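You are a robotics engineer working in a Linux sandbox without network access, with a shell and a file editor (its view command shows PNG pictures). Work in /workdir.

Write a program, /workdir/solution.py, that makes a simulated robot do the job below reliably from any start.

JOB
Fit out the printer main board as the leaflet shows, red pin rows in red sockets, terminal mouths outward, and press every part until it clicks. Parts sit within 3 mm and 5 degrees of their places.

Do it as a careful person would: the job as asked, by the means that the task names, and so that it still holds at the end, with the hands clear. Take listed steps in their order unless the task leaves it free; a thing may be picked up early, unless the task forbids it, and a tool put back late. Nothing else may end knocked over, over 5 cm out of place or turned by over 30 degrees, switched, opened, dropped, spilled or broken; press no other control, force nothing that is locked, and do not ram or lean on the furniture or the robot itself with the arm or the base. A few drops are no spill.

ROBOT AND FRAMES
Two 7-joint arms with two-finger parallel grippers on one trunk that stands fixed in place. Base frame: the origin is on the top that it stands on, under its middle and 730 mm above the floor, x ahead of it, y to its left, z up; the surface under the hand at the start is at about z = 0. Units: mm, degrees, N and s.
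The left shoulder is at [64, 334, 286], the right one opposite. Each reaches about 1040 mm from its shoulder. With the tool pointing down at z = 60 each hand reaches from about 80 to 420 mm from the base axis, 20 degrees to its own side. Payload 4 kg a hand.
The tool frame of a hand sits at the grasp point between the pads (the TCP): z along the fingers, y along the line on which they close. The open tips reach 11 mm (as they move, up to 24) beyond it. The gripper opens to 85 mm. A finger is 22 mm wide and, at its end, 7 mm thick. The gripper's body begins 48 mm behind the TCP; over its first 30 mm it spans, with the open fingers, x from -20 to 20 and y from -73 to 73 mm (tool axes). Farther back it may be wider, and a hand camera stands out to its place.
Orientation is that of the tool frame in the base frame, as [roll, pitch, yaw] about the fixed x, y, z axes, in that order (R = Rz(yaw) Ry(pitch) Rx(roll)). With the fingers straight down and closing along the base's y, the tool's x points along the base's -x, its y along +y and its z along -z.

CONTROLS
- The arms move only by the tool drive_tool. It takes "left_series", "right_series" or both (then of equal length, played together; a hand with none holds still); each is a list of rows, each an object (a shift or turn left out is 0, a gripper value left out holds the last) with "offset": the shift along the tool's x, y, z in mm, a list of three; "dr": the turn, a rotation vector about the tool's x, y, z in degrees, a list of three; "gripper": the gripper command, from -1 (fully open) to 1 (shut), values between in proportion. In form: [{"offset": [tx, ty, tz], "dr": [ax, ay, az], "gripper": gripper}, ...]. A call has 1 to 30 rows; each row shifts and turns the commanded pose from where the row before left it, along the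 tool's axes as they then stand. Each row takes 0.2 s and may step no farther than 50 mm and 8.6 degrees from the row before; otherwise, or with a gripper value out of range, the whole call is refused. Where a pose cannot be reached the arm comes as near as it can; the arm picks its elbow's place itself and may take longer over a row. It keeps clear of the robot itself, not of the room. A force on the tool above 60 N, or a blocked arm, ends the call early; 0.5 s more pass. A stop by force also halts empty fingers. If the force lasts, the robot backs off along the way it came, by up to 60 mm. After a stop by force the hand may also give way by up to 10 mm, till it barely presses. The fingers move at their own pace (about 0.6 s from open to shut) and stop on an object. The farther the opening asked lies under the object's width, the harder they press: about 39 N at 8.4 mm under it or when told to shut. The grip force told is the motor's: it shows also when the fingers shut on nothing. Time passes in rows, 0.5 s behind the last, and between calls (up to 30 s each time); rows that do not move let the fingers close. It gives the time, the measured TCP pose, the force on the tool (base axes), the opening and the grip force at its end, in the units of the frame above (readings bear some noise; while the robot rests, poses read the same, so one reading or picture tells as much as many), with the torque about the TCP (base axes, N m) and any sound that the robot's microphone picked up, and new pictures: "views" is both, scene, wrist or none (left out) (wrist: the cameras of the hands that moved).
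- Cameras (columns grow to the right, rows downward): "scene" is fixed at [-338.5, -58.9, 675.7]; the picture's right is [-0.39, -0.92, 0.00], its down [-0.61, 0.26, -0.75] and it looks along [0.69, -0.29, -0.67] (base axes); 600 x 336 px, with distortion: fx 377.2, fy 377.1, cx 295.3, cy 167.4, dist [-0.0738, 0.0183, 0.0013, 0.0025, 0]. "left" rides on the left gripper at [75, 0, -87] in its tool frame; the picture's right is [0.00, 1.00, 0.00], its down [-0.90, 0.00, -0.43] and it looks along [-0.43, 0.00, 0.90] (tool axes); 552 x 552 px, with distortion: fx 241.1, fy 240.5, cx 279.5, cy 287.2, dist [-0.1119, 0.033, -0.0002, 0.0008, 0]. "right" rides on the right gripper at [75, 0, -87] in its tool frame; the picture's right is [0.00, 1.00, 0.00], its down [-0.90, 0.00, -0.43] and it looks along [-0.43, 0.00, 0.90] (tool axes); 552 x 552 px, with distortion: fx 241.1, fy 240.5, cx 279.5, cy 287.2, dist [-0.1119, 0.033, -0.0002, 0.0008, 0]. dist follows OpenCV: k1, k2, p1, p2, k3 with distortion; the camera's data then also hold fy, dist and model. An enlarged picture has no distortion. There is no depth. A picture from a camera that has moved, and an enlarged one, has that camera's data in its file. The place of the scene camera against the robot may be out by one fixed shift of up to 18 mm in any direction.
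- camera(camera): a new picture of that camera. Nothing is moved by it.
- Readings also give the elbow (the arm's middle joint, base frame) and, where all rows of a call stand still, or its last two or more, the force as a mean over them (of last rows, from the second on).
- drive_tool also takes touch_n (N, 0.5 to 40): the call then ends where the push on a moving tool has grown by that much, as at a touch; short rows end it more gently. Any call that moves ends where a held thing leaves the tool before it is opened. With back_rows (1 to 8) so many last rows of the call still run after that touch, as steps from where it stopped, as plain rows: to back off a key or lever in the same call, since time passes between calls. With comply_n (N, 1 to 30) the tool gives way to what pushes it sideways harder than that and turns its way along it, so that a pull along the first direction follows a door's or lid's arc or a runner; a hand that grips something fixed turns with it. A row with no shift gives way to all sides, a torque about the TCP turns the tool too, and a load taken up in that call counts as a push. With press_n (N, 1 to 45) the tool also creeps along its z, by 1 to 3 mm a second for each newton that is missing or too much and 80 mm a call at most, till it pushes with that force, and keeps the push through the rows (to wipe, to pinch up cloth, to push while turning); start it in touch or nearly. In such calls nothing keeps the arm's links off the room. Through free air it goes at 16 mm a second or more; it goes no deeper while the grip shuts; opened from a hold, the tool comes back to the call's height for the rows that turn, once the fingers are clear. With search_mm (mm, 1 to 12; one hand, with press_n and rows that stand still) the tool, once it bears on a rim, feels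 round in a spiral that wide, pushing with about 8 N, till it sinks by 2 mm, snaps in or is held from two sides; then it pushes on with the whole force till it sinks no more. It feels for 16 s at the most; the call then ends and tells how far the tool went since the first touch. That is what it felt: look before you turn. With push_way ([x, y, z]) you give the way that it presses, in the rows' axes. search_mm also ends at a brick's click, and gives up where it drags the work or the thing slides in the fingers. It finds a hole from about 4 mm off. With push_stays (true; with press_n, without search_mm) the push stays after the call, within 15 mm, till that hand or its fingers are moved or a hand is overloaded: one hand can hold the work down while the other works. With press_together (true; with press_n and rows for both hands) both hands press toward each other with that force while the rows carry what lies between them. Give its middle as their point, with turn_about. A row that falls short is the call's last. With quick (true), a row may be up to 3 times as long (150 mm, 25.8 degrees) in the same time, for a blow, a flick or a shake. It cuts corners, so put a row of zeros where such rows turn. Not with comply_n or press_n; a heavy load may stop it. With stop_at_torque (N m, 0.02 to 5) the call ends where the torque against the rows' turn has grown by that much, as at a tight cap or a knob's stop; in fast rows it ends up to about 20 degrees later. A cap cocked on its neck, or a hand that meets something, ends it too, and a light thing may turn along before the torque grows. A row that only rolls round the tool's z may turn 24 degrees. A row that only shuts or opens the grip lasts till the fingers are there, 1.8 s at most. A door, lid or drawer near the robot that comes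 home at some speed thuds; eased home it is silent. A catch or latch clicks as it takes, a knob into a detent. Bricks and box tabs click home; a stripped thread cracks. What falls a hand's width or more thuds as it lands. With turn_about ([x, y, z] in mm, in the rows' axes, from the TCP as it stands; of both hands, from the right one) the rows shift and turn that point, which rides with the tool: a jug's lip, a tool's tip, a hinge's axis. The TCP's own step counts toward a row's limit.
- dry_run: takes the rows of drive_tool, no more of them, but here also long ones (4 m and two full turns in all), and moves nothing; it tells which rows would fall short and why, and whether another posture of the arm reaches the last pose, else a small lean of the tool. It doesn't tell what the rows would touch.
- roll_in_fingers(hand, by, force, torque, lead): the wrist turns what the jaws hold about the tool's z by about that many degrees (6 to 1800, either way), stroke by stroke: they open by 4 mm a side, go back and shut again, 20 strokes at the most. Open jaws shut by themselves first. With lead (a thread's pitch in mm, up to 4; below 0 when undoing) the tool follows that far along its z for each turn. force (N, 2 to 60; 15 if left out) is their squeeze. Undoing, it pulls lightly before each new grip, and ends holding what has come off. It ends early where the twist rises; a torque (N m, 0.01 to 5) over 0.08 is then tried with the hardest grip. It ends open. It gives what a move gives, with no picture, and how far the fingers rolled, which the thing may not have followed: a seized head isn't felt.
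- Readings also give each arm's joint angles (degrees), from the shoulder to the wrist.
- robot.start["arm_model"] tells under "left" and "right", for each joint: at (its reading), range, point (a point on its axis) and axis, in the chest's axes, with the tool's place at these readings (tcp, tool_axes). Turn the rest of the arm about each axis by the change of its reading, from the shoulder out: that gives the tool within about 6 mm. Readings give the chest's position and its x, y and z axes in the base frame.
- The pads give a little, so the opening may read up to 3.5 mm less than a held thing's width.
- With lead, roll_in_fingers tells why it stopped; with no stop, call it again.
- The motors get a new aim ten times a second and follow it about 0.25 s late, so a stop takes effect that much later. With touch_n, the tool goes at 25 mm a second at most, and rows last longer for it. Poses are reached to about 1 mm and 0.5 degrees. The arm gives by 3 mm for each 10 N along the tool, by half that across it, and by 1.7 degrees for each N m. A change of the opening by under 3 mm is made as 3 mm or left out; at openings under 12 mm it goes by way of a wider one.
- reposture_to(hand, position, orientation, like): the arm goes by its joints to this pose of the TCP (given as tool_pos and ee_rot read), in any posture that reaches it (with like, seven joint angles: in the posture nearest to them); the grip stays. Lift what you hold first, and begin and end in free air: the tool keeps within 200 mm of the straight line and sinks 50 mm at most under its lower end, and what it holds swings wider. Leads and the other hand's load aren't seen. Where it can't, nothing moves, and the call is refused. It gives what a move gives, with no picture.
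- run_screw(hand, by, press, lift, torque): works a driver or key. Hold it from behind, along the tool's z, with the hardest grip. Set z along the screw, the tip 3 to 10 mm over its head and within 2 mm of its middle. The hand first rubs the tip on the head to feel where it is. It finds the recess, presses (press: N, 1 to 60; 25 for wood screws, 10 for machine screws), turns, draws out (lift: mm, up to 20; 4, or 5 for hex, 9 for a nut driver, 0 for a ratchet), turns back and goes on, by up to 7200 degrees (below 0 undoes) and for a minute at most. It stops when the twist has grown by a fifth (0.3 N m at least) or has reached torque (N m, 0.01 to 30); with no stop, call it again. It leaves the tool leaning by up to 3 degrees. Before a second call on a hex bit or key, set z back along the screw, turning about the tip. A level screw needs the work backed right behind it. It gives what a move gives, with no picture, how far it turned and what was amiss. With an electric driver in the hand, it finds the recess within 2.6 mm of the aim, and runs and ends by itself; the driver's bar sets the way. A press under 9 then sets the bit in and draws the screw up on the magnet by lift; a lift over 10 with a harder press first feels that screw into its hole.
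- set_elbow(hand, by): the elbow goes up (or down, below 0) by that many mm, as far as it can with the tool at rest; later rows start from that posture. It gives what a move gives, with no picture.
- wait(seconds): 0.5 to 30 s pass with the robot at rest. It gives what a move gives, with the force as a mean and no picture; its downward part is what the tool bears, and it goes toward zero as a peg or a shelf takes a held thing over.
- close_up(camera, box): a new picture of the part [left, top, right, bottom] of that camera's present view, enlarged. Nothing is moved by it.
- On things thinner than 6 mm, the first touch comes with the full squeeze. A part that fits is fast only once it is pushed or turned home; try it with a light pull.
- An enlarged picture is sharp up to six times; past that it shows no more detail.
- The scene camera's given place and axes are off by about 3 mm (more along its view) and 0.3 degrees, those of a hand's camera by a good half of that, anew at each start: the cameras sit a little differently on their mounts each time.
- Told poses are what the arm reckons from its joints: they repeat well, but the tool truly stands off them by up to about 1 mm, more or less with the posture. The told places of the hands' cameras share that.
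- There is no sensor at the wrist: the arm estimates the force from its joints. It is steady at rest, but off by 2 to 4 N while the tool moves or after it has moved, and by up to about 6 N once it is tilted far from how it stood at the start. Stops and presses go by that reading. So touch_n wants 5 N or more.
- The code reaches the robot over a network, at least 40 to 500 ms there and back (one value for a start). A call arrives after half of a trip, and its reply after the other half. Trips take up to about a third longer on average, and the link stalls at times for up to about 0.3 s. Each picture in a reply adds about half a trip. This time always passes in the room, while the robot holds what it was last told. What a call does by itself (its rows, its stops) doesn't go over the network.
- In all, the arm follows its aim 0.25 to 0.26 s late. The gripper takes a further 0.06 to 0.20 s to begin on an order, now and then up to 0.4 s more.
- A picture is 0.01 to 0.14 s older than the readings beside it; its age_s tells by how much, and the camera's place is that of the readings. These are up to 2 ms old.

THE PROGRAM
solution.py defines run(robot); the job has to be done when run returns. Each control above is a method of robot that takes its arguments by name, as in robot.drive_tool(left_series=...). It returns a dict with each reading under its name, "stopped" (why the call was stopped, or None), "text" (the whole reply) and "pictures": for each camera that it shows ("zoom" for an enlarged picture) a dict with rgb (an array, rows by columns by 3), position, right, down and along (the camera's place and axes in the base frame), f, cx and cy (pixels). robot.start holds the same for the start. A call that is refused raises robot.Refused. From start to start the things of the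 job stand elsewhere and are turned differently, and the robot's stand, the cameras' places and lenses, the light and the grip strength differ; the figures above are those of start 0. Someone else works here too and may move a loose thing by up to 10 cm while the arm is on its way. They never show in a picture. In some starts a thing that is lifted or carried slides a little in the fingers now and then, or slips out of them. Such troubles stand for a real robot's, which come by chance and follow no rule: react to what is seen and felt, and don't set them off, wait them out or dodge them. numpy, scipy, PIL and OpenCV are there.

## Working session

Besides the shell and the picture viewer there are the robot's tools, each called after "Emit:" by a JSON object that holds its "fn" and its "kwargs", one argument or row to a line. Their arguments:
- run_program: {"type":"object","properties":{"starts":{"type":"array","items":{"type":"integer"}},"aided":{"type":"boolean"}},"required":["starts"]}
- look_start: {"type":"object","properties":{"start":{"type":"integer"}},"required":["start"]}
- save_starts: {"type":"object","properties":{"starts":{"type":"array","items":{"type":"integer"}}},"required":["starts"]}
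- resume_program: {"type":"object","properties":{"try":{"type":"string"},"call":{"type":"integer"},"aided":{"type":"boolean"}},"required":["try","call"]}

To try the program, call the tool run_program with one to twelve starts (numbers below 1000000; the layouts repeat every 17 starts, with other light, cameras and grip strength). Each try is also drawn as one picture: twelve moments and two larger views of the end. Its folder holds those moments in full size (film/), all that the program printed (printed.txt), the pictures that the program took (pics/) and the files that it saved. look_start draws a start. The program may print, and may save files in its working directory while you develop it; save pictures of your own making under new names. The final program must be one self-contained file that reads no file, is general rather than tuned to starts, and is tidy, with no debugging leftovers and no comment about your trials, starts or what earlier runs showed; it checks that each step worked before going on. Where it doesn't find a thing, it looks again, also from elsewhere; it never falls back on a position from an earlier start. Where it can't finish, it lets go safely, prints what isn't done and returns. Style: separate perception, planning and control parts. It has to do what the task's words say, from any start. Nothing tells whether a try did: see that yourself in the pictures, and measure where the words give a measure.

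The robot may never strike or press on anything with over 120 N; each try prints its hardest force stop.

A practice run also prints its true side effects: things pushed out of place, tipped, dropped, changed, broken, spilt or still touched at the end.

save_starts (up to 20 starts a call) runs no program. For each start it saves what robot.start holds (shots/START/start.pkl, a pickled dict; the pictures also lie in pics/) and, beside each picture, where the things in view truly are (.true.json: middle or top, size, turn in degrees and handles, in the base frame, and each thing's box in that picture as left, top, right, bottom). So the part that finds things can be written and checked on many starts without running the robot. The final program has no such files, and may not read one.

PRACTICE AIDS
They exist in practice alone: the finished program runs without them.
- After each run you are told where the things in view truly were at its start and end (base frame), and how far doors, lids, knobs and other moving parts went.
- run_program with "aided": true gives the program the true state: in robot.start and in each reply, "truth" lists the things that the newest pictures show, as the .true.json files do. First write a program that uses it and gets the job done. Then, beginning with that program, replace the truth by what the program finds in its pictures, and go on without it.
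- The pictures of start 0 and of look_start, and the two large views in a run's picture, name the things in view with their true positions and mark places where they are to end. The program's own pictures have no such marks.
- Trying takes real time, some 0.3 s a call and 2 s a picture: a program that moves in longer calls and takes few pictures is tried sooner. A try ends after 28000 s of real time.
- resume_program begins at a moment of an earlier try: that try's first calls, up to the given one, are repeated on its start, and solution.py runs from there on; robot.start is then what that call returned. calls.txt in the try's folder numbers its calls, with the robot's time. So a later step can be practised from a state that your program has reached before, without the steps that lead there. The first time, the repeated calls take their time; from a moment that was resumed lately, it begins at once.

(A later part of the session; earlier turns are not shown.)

Emit:
{"fn": "run_program", "kwargs": {
  "starts": [0],
  "aided": true
}}

```text
start 0: the program ran to its end; ended at 8 s after 9 calls; force stops 0; side effects: none; picture: runs/003_start0/film.png
truly, at the start (base frame, mm): printer main board middle [263.0, -249.0, 39.0], turned -45.0 degrees; stepper driver middle [228.0, -79.0, 19.0], turned -162.0 degrees; stepper driver middle [211.0, -18.0, 7.0], turned -24.0 degrees; stepper driver middle [209.0, -110.0, 23.0], turned -45.0 degrees; stepper driver middle [35.0, -202.0, 11.0], turned 105.0 degrees; stepper driver middle [169.0, 15.0, 11.0], turned 43.0 degrees; radio module middle [105.0, -28.0, 19.0], turned -9.0 degrees; board fuse middle [205.0, -341.0, 14.0], turned -173.0 degrees; board fuse middle [327.0, -176.0, 14.0], turned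 143.0 degrees; terminal block middle [303.0, -386.0, 19.0], turned 43.0 degrees; terminal block middle [339.0, -335.0, 19.0], turned -79.0 degrees; fan bridge middle [81.0, -180.0, 26.0], turned -45.0 degrees; driver fan middle [227.0, -397.0, 15.0], turned -52.0 degrees; main board leaflet middle [470.0, -93.0, 133.0], turned -50.0 degrees; small work board middle [247.0, -247.0, 11.0], turned -45.0 degrees
truly, at the end (base frame, mm): printer main board middle [263.0, -249.0, 39.0], turned -45.0 degrees; stepper driver middle [228.0, -79.0, 19.0], turned -162.0 degrees; stepper driver middle [211.0, -18.0, 7.0], turned -24.0 degrees; stepper driver middle [209.0, -110.0, 23.0], turned -45.0 degrees; stepper driver middle [35.0, -202.0, 11.0], turned 105.0 degrees; stepper driver middle [169.0, 15.0, 11.0], turned 43.0 degrees; radio module middle [105.0, -28.0, 19.0], turned -9.0 degrees; board fuse middle [205.0, -341.0, 14.0], turned -173.0 degrees; board fuse middle [327.0, -176.0, 14.0], turned 143.0 degrees; terminal block middle [303.0, -386.0, 19.0], turned 43.0 degrees; terminal block middle [339.0, -335.0, 19.0], turned -79.0 degrees; fan bridge middle [81.0, -180.0, 26.0], turned -45.0 degrees; driver fan middle [227.0, -397.0, 15.0], turned -52.0 degrees; main board leaflet middle [470.0, -93.0, 133.0], turned -50.0 degrees; small work board middle [247.0, -247.0, 11.0], turned -45.0 degrees
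/workdir/runs/003_start0 ['.link', 'solution.py', 'printed.txt', 'pics'] 3.13.15 (main, Aug  5 2026, 12:25:43) [GCC 15.3.0]
['shots', 'solution.py', 'v', 'pics', 'start0', 'runs']
1.61 times; it has an f, cx and cy of its own (332, 600, 3)
t: 4.5
left_tool_pos: [453.9, -75.7, 358.9]
left_ee_rot: [179.9, 0.0, -179.9]
left_contact_force: [0.1, -0.2, -0.2]
left_torque: [0.03, 0.01, 0.0]
left_finger_gap: 85.2
left_finger_force: 0.0
left_joint angles: [45.9, 37.3, 0.5, 43.9, -0.3, 98.8, 134.4]
left_elbow: [241.1, 151.1, 621.0]
right_tool_pos: [380.0, -299.3, 350.0]
right_ee_rot: [-179.6, 0.1, -180.0]
right_contact_force: [-1.8, -0.6, -1.2]
right_torque: [-0.02, -0.3, -0.03]
right_finger_gap: 85.2
right_finger_force: 0.1
right_joint angles: [75.9, 33.1, 113.5, 98.8, -29.9, 94.7, -141.3]
right_elbow: [131.1, -106.1, 635.2]
right joints allow a turn about the tool's z of: [60.0, -350.0]
chest position: [-0.1, 0.2, 285.8]
chest axes: [[1.0, 0.0, 0.0], [0.0, 1.0, 0.0], [0.0, 0.0, 1.0]]
t: 6.5
left_tool_pos: [453.9, -75.8, 359.1]
left_ee_rot: [180.0, 0.0, -179.9]
left_contact_force: [0.0, -0.2, 0.0]
left_torque: [0.04, 0.0, -0.01]
left_finger_gap: 85.2
left_finger_force: 0.2
left_joint angles: [45.9, 37.3, 0.5, 44.0, -0.3, 98.8, 134.4]
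left_elbow: [241.1, 151.1, 621.0]
right_tool_pos: [329.9, -219.8, 300.8]
right_ee_rot: [179.6, 25.1, -140.3]
right_contact_force: [0.6, -0.6, -1.9]
right_torque: [-0.07, -0.21, 0.23]
right_finger_gap: 85.2
right_finger_force: 0.0
right_joint angles: [115.1, 31.0, 145.0, 128.1, -43.1, 74.7, -96.8]
right_elbow: [-17.9, -124.1, 644.0]
right joints allow a turn about the tool's z of: [110.0, -300.0]
chest position: [-0.1, 0.2, 285.8]
chest axes: [[1.0, 0.0, 0.0], [0.0, 1.0, 0.0], [0.0, 0.0, 1.0]]
taken
1.43 times; it has an f, cx and cy of its own (552, 552, 3)
2.65 times; it has an f, cx and cy of its own (552, 552, 3)
2.65 times; it has an f, cx and cy of its own (552, 552, 3)
2.82 times; it has an f, cx and cy of its own (552, 552, 3)
2.85 times; it has an f, cx and cy of its own (552, 552, 3)
```

```bash
cd /workdir; ls -la runs/003_start0 runs/003_start0/*/; cat runs/003_start0/calls.txt; cat runs/003_start0/pics/*zoom*.json | head
```

```text
runs/003_start0:
total 1064
drwxr-xr-x 4 agent agent    4096 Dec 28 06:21 .
drwxr-xr-x 4 agent agent    4096 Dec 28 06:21 ..
-rw-r--r-- 1 agent agent     155 Jan  1  1970 calls.txt
drwxr-xr-x 2 agent agent    4096 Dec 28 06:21 film
-rw-r--r-- 1 agent agent 1057388 Jan  1  1970 film.png
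drwxr-xr-x 2 agent agent    4096 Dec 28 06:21 pics
-rw-r--r-- 1 agent agent    2049 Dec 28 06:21 printed.txt
-rw-r--r-- 1 agent agent    1561 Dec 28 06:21 solution.py

runs/003_start0/film/:
total 3476
drwxr-xr-x 2 agent agent   4096 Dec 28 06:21 .
drwxr-xr-x 4 agent agent   4096 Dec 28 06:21 ..
-rw-r--r-- 1 agent agent 303967 Jan  1  1970 00_0s.png
-rw-r--r-- 1 agent agent 303967 Jan  1  1970 01_0s.png
-rw-r--r-- 1 agent agent 303967 Jan  1  1970 02_0s.png
-rw-r--r-- 1 agent agent 280275 Jan  1  1970 03_7s.png
-rw-r--r-- 1 agent agent 280275 Jan  1  1970 04_7s.png
-rw-r--r-- 1 agent agent 280275 Jan  1  1970 05_7s.png
-rw-r--r-- 1 agent agent 280275 Jan  1  1970 06_7s.png
-rw-r--r-- 1 agent agent 280275 Jan  1  1970 07_7s.png
-rw-r--r-- 1 agent agent 280275 Jan  1  1970 08_7s.png
-rw-r--r-- 1 agent agent 310305 Jan  1  1970 09_8s.png
-rw-r--r-- 1 agent agent 310305 Jan  1  1970 10_8s.png
-rw-r--r-- 1 agent agent 310305 Jan  1  1970 11_8s.png

runs/003_start0/pics/:
total 4364
drwxr-xr-x 2 agent agent   4096 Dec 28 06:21 .
drwxr-xr-x 4 agent agent   4096 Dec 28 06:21 ..
-rw-r--r-- 1 agent agent    270 Jan  1  1970 000_left.json
-rw-r--r-- 1 agent agent 496378 Jan  1  1970 000_left.png
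-rw-r--r-- 1 agent agent    273 Jan  1  1970 000_right.json
-rw-r--r-- 1 agent agent 472662 Jan  1  1970 000_right.png
-rw-r--r-- 1 agent agent    274 Jan  1  1970 000_scene.json
-rw-r--r-- 1 agent agent 335384 Jan  1  1970 000_scene.png
-rw-r--r-- 1 agent agent    196 Jan  1  1970 001_zoom.json
-rw-r--r-- 1 agent agent 336294 Jan  1  1970 001_zoom.png
-rw-r--r-- 1 agent agent    273 Jan  1  1970 005_right.json
-rw-r--r-- 1 agent agent 460855 Jan  1  1970 005_right.png
-rw-r--r-- 1 agent agent    196 Jan  1  1970 006_zoom.json
-rw-r--r-- 1 agent agent 480265 Jan  1  1970 006_zoom.png
-rw-r--r-- 1 agent agent    195 Jan  1  1970 007_zoom.json
-rw-r--r-- 1 agent agent 431591 Jan  1  1970 007_zoom.png
-rw-r--r-- 1 agent agent    194 Jan  1  1970 008_zoom.json
-rw-r--r-- 1 agent agent 452505 Jan  1  1970 008_zoom.png
-rw-r--r-- 1 agent agent    195 Jan  1  1970 009_zoom.json
-rw-r--r-- 1 agent agent 439996 Jan  1  1970 009_zoom.png
-rw-r--r-- 1 agent agent    194 Jan  1  1970 010_zoom.json
-rw-r--r-- 1 agent agent 488099 Jan  1  1970 010_zoom.png
1 0.1 s close_up
2 4.5 s drive_tool
3 6.5 s drive_tool
4 6.7 s camera
5 7.0 s close_up
6 7.3 s close_up
7 7.6 s close_up
8 7.9 s close_up
9 8.2 s close_up
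{"position": [-338.5, -58.9, 675.7], "right": [-0.3858, -0.9226, 0.0], "down": [-0.6139, 0.2567, -0.7465], "along": [0.6887, -0.288, -0.6654], "f": 607.5, "cx": 483.2, "cy": 212.1, "age_s": 0.129}{"position": [249.3, -286.8, 348.1], "right": [-0.6399, 0.7685, 0.0058], "down": [0.4902, 0.4024, 0.7732], "along": [0.5918, 0.4976, -0.6342], "f": 345.6, "cx": 283.6, "cy": 455.4, "age_s": 0.106}{"position": [249.3, -286.8, 348.1], "right": [-0.6397, 0.7686, 0.0058], "down": [0.4904, 0.4024, 0.773], "along": [0.5918, 0.4973, -0.6344], "f": 640.1, "cx": 538.7, "cy": 843.5, "age_s": 0.108}{"position": [249.3, -286.8, 348.1], "right": [-0.6397, 0.7687, 0.0057], "down": [0.4905, 0.4024, 0.773], "along": [0.5918, 0.4972, -0.6344], "f": 640.1, "cx": 41.9, "cy": 843.5, "age_s": 0.131}{"position": [249.3, -286.9, 348.1], "right": [-0.6397, 0.7687, 0.0058], "down": [0.4905, 0.4024, 0.773], "along": [0.5918, 0.4972, -0.6344], "f": 680.2, "cx": 550.6, "cy": 391.5, "age_s": 0.126}{"position": [249.4, -286.9, 348.1], "right": [-0.6396, 0.7687, 0.0059], "down": [0.4905, 0.4023, 0.773], "along": [0.5918, 0.4973, -0.6344], "f": 687.4, "cx": 28.1, "cy": 391.9, "age_s": 0.115}
```

View /workdir/runs/003_start0/pics/005_right.png

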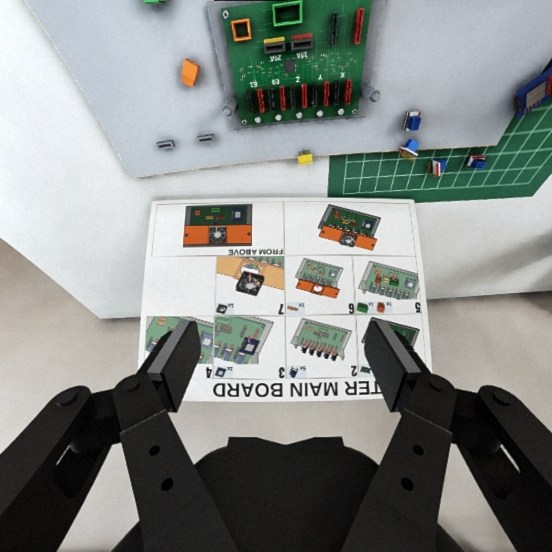

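View /workdir/runs/003_start0/film.png

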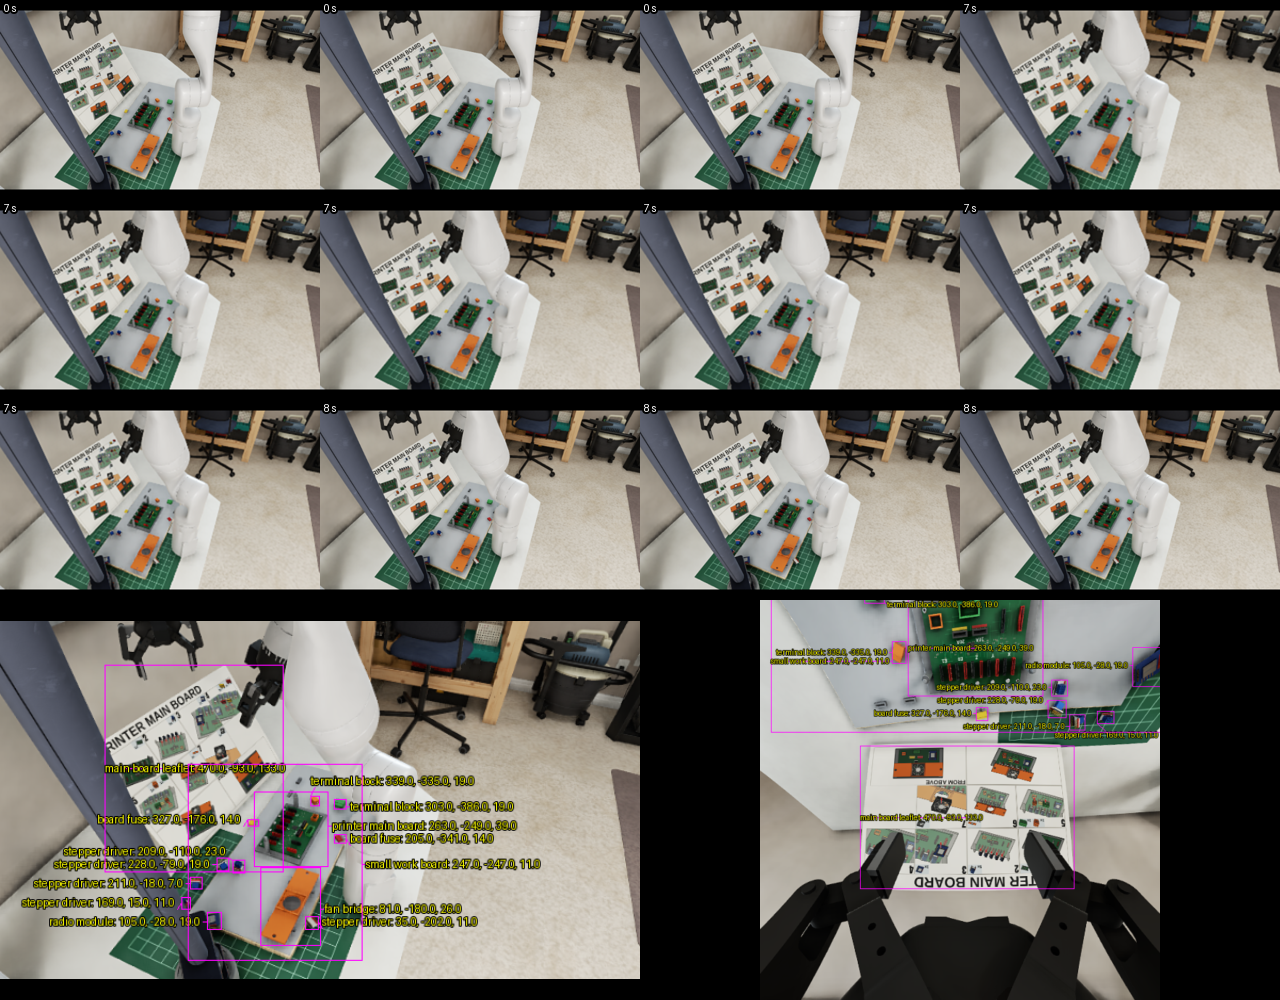

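```bash
cd /workdir; mkdir -p dev; cat > dev/util.py <<'E'
import numpy as np, cv2, os, sys, time, pickle
from scipy.spatial.transform import Rotation as Rot

def pose(r,h):
    return np.array(r[h+'_tool_pos']), Rot.from_euler('xyz', r[h+'_ee_rot'], degrees=True).as_matrix()

def rows_to(p0,R0,p1,R1,step=45,ang=8):
    rv=Rot.from_matrix(R0.T@R1).as_rotvec()
    n=int(max(1,np.ceil(np.linalg.norm(p1-p0)/step),np.ceil(np.degrees(np.linalg.norm(rv))/ang)))
    rows=[];R=R0
    for i in range(n):
        rows.append({'offset':(R.T@(p1-p0)/n).tolist(),'dr':np.degrees(rv/n).tolist()})
        R=R@Rot.from_rotvec(rv/n).as_matrix()
    return rows

def down(yaw):
    return Rot.from_euler('xyz',[180,0,yaw],degrees=True).as_matrix()
def rx(a): return Rot.from_euler('x',a,degrees=True).as_matrix()
def ry(a): return Rot.from_euler('y',a,degrees=True).as_matrix()
def rz(a): return Rot.from_euler('z',a,degrees=True).as_matrix()
def proj(pic,P):
    P=np.atleast_2d(P)-pic['position']
    x=P@pic['right'];y=P@pic['down'];z=P@pic['along']
    x=x/z;y=y/z
    if 'dist' in pic:
        k1,k2,p1,p2,k3=pic['dist']; r2=x*x+y*y
        s=1+k1*r2+k2*r2*r2
        x,y=x*s+2*p1*x*y+p2*(r2+2*x*x),y*s+p1*(r2+2*y*y)+2*p2*x*y
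    return np.stack([pic['f']*x+pic['cx'],pic.get('fy',pic['f'])*y+pic['cy']],-1)
class Bot:
    def __init__(s,robot): s.robot=robot; s.r=robot.start
    def go(s,h,p,R,**kw):
        p0,R0=pose(s.r,h)
        rows=rows_to(p0,R0,np.array(p,float),R)
        while rows:
            s.r=s.robot.drive_tool(**{h+'_series':rows[:30]},**kw); rows=rows[30:]
        p1,R1=pose(s.r,h)
        print(h,'go',np.round(p,1),'->',p1,'ang err %.1f'%np.degrees(Rot.from_matrix(R.T@R1).magnitude()),s.r['stopped'],s.r[h+'_joint angles'])
        return s.r
E
cat > solution.py <<'E'
import sys; sys.path.insert(0,'/workdir/dev')
from util import *
def run(robot):
    b=Bot(robot)
    b.go('right',[380,-300,350],down(180))
    b.go('right',[360,-190,330],down(220)@ry(-25))
    z=robot.camera(camera='right')
    b.go('right',[370,-180,340],down(220)@ry(-45))
    z=robot.camera(camera='right')
    b.go('right',[330,-220,300],down(220)@ry(-25))
    for box in ([170,190,265,260],[300,190,400,260],[355,255,425,318],[285,255,356,318],[214,255,286,318],[285,314,360,385],[212,314,286,385]):
        z=robot.close_up(camera='right',box=box); print(z['text'], z['pictures']['zoom']['rgb'].shape)
    b.go('right',[330,-220,340],down(220)@ry(-45))
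    z=robot.camera(camera='right')
    pic=z['pictures']['right']
    for box in ([130,180,230,280],[330,180,430,280],[130,100,430,330]):
        z=robot.close_up(camera='right',box=box); print(z['text'], z['pictures']['zoom']['rgb'].shape)
E
```

```text
(no output)
```

Emit:
{"fn": "run_program", "kwargs": {
  "starts": [0],
  "aided": true
}}

```text
start 0: the program ran to its end; ended at 14 s after 18 calls; force stops 0; side effects: none; picture: runs/004_start0/film.png
truly, at the start (base frame, mm): printer main board middle [263.0, -249.0, 39.0], turned -45.0 degrees; stepper driver middle [228.0, -79.0, 19.0], turned -162.0 degrees; stepper driver middle [211.0, -18.0, 7.0], turned -24.0 degrees; stepper driver middle [209.0, -110.0, 23.0], turned -45.0 degrees; stepper driver middle [35.0, -202.0, 11.0], turned 105.0 degrees; stepper driver middle [169.0, 15.0, 11.0], turned 43.0 degrees; radio module middle [105.0, -28.0, 19.0], turned -9.0 degrees; board fuse middle [205.0, -341.0, 14.0], turned -173.0 degrees; board fuse middle [327.0, -176.0, 14.0], turned 143.0 degrees; terminal block middle [303.0, -386.0, 19.0], turned 43.0 degrees; terminal block middle [339.0, -335.0, 19.0], turned -79.0 degrees; fan bridge middle [81.0, -180.0, 26.0], turned -45.0 degrees; driver fan middle [227.0, -397.0, 15.0], turned -52.0 degrees; main board leaflet middle [470.0, -93.0, 133.0], turned -50.0 degrees; small work board middle [247.0, -247.0, 11.0], turned -45.0 degrees
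truly, at the end (base frame, mm): printer main board middle [263.0, -249.0, 39.0], turned -45.0 degrees; stepper driver middle [228.0, -79.0, 19.0], turned -162.0 degrees; stepper driver middle [211.0, -18.0, 7.0], turned -24.0 degrees; stepper driver middle [209.0, -110.0, 23.0], turned -45.0 degrees; stepper driver middle [35.0, -202.0, 11.0], turned 105.0 degrees; stepper driver middle [169.0, 15.0, 11.0], turned 43.0 degrees; radio module middle [105.0, -28.0, 19.0], turned -9.0 degrees; board fuse middle [205.0, -341.0, 14.0], turned -173.0 degrees; board fuse middle [327.0, -176.0, 14.0], turned 143.0 degrees; terminal block middle [303.0, -386.0, 19.0], turned 43.0 degrees; terminal block middle [339.0, -335.0, 19.0], turned -79.0 degrees; fan bridge middle [81.0, -180.0, 26.0], turned -45.0 degrees; driver fan middle [227.0, -397.0, 15.0], turned -52.0 degrees; main board leaflet middle [470.0, -93.0, 133.0], turned -50.0 degrees; small work board middle [247.0, -247.0, 11.0], turned -45.0 degrees
right go [ 380 -300  350] -> [ 379.2 -299.8  350.4] ang err 0.2 None [76.0, 32.9, 113.6, 98.8, -29.8, 94.7, -141.3]
right go [ 360 -190  330] -> [ 360.5 -189.1  329.5] ang err 0.2 None [113.4, 30.8, 137.1, 119.9, -44.7, 76.5, -105.6]
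right go [ 370 -180  340] -> [ 369.9 -181.2  340.2] ang err 0.4 None [121.3, 30.4, 153.1, 134.2, -61.2, 70.9, -86.1]
right go [ 330 -220  300] -> [ 330.5 -219.4  300.5] ang err 0.3 None [116.2, 31.0, 145.2, 128.2, -42.9, 73.9, -97.1]
5.54 times; it has an f, cx and cy of its own (552, 552, 3)
5.24 times; it has an f, cx and cy of its own (552, 552, 3)
7.35 times; it has an f, cx and cy of its own (552, 552, 3)
7.68 times; it has an f, cx and cy of its own (552, 552, 3)
7.59 times; it has an f, cx and cy of its own (552, 552, 3)
7.14 times; it has an f, cx and cy of its own (552, 552, 3)
7.26 times; it has an f, cx and cy of its own (552, 552, 3)
right go [ 330 -220  340] -> [ 330.1 -220.   340.3] ang err 0.2 None [122.6, 30.8, 167.7, 136.2, -52.6, 77.9, -79.6]
5.04 times; it has an f, cx and cy of its own (552, 552, 3)
5.06 times; it has an f, cx and cy of its own (552, 552, 3)
1.68 times; it has an f, cx and cy of its own (552, 552, 3)
```

```bash
cd /workdir; cat > dev/sheet.py <<'E'
import sys,cv2,numpy as np,os
def sheet(files,out,cols=3,rot=False,size=552):
    ims=[]
    for f in files:
        im=cv2.imread(f) if isinstance(f,str) else f
        if rot: im=im[::-1,::-1].copy()
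        s=size/max(im.shape[:2]); im=cv2.resize(im,None,fx=s,fy=s,interpolation=cv2.INTER_AREA if s<1 else cv2.INTER_CUBIC)
        c=np.zeros((size,size,3),np.uint8); c[:im.shape[0],:im.shape[1]]=im[:size,:size]
        if isinstance(f,str): cv2.putText(c,os.path.basename(f)[:-4],(3,14),0,0.5,(255,0,255),1)
        ims.append(c)
    while len(ims)%cols: ims.append(np.zeros_like(ims[0]))
    cv2.imwrite(out,np.vstack([np.hstack(ims[i:i+cols]) for i in range(0,len(ims),cols)]))
if __name__=='__main__':
    a=sys.argv[1:]; rot='-r' in a; a=[x for x in a if x!='-r']
    cols=3;size=552
    for x in list(a):
        if x.startswith('-c'): cols=int(x[2:]); a.remove(x)
        if x.startswith('-s'): size=int(x[2:]); a.remove(x)
    sheet(a[1:],a[0],cols,rot,size)
E
ls runs/004_start0/pics/*.png; python3 dev/sheet.py v/a.png -r $(ls runs/004_start0/pics/*zoom.png | head -9)
```

```text
runs/004_start0/pics/000_left.png
runs/004_start0/pics/000_right.png
runs/004_start0/pics/000_scene.png
runs/004_start0/pics/004_right.png
runs/004_start0/pics/006_right.png
runs/004_start0/pics/008_zoom.png
runs/004_start0/pics/009_zoom.png
runs/004_start0/pics/010_zoom.png
runs/004_start0/pics/011_zoom.png
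runs/004_start0/pics/012_zoom.png
runs/004_start0/pics/013_zoom.png
runs/004_start0/pics/014_zoom.png
runs/004_start0/pics/017_right.png
runs/004_start0/pics/018_zoom.png
runs/004_start0/pics/019_zoom.png
runs/004_start0/pics/020_zoom.png
```

View /workdir/v/a.png

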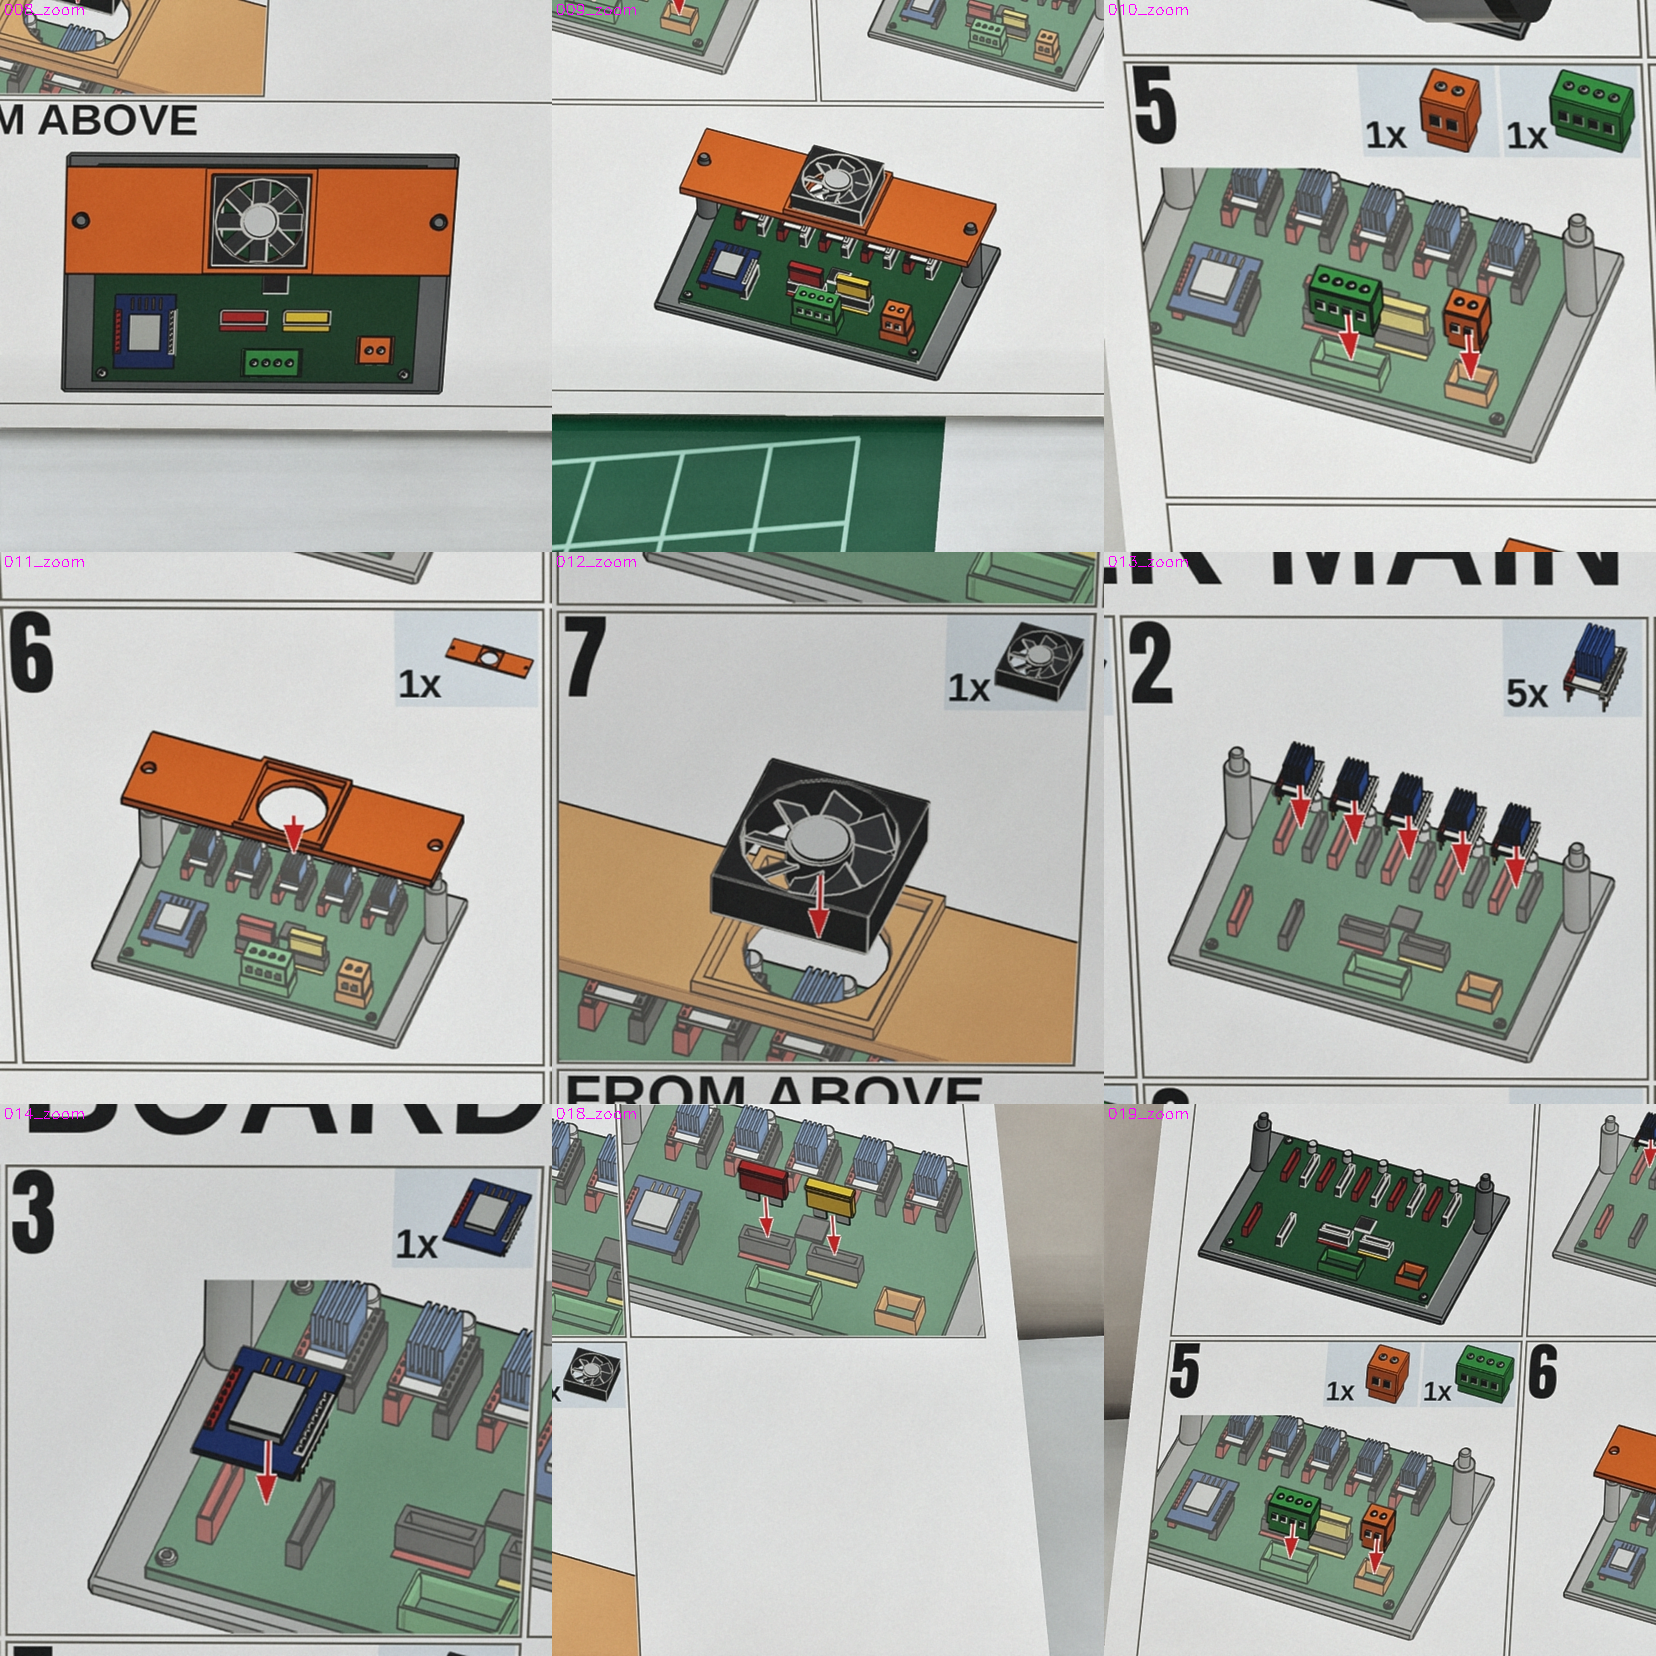

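```bash
cd /workdir; python3 -m pip list 2>/dev/null | head -40; which gcc cc; cat >> dev/util.py <<'E'
def zoom_at(robot,cam,pic,P,half_mm):
    """close-up round the point P"""
    P=np.array(P,float)
    d=(P-pic['position'])@pic['along']
    uv=proj(pic,P)[0]; h=half_mm*pic['f']/d
    H,W=pic['rgb'].shape[:2]
    box=[int(max(0,uv[0]-h)),int(max(0,uv[1]-h)),int(min(W,uv[0]+h)),int(min(H,uv[1]+h))]
    return robot.close_up(camera=cam,box=box)['pictures']['zoom']
CAM=np.array([75.,0,-87])
def things(r,name): return [t for t in r['truth'] if t['name']==name] if isinstance(r['truth'],list) else [t for t in r['truth']['things'] if t['name']==name]
E
cat > solution.py <<'E'
import sys; sys.path.insert(0,'/workdir/dev')
from util import *
def run(robot):
    b=Bot(robot)
    s=robot.start
    B=things(s,'printer main board')[0]; L=things(s,'main board leaflet')[0]
    p,R=pose(s,'left')
    b.go('left',[p[0],p[1],380],R)
    b.go('left',[420,200,380],R)
    p,R=pose(b.r,'right')
    b.go('right',[p[0],p[1],360],R)
    b.go('right',[400,-300,360],down(180))
    b.go('right',[330,-220,340],down(220)@ry(-35))
    pic=robot.camera(camera='right')['pictures']['right']
    zoom_at(robot,'right',pic,np.array(L['centre'])+[0,0,10],170)
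    c=np.array(B['centre'])
    b.go('right',[c[0]+20,c[1],250],down(200))
    b.go('right',[c[0]+25,c[1]+10,140],down(200))
    pic=robot.camera(camera='right')['pictures']['right']
    zoom_at(robot,'right',pic,c-[0,0,15],85)
E
```

```text
which: no gcc in (/usr/local/sbin:/usr/local/bin:/usr/sbin:/usr/bin:/sbin:/bin)
which: no cc in (/usr/local/sbin:/usr/local/bin:/usr/sbin:/usr/bin:/sbin:/bin)
```

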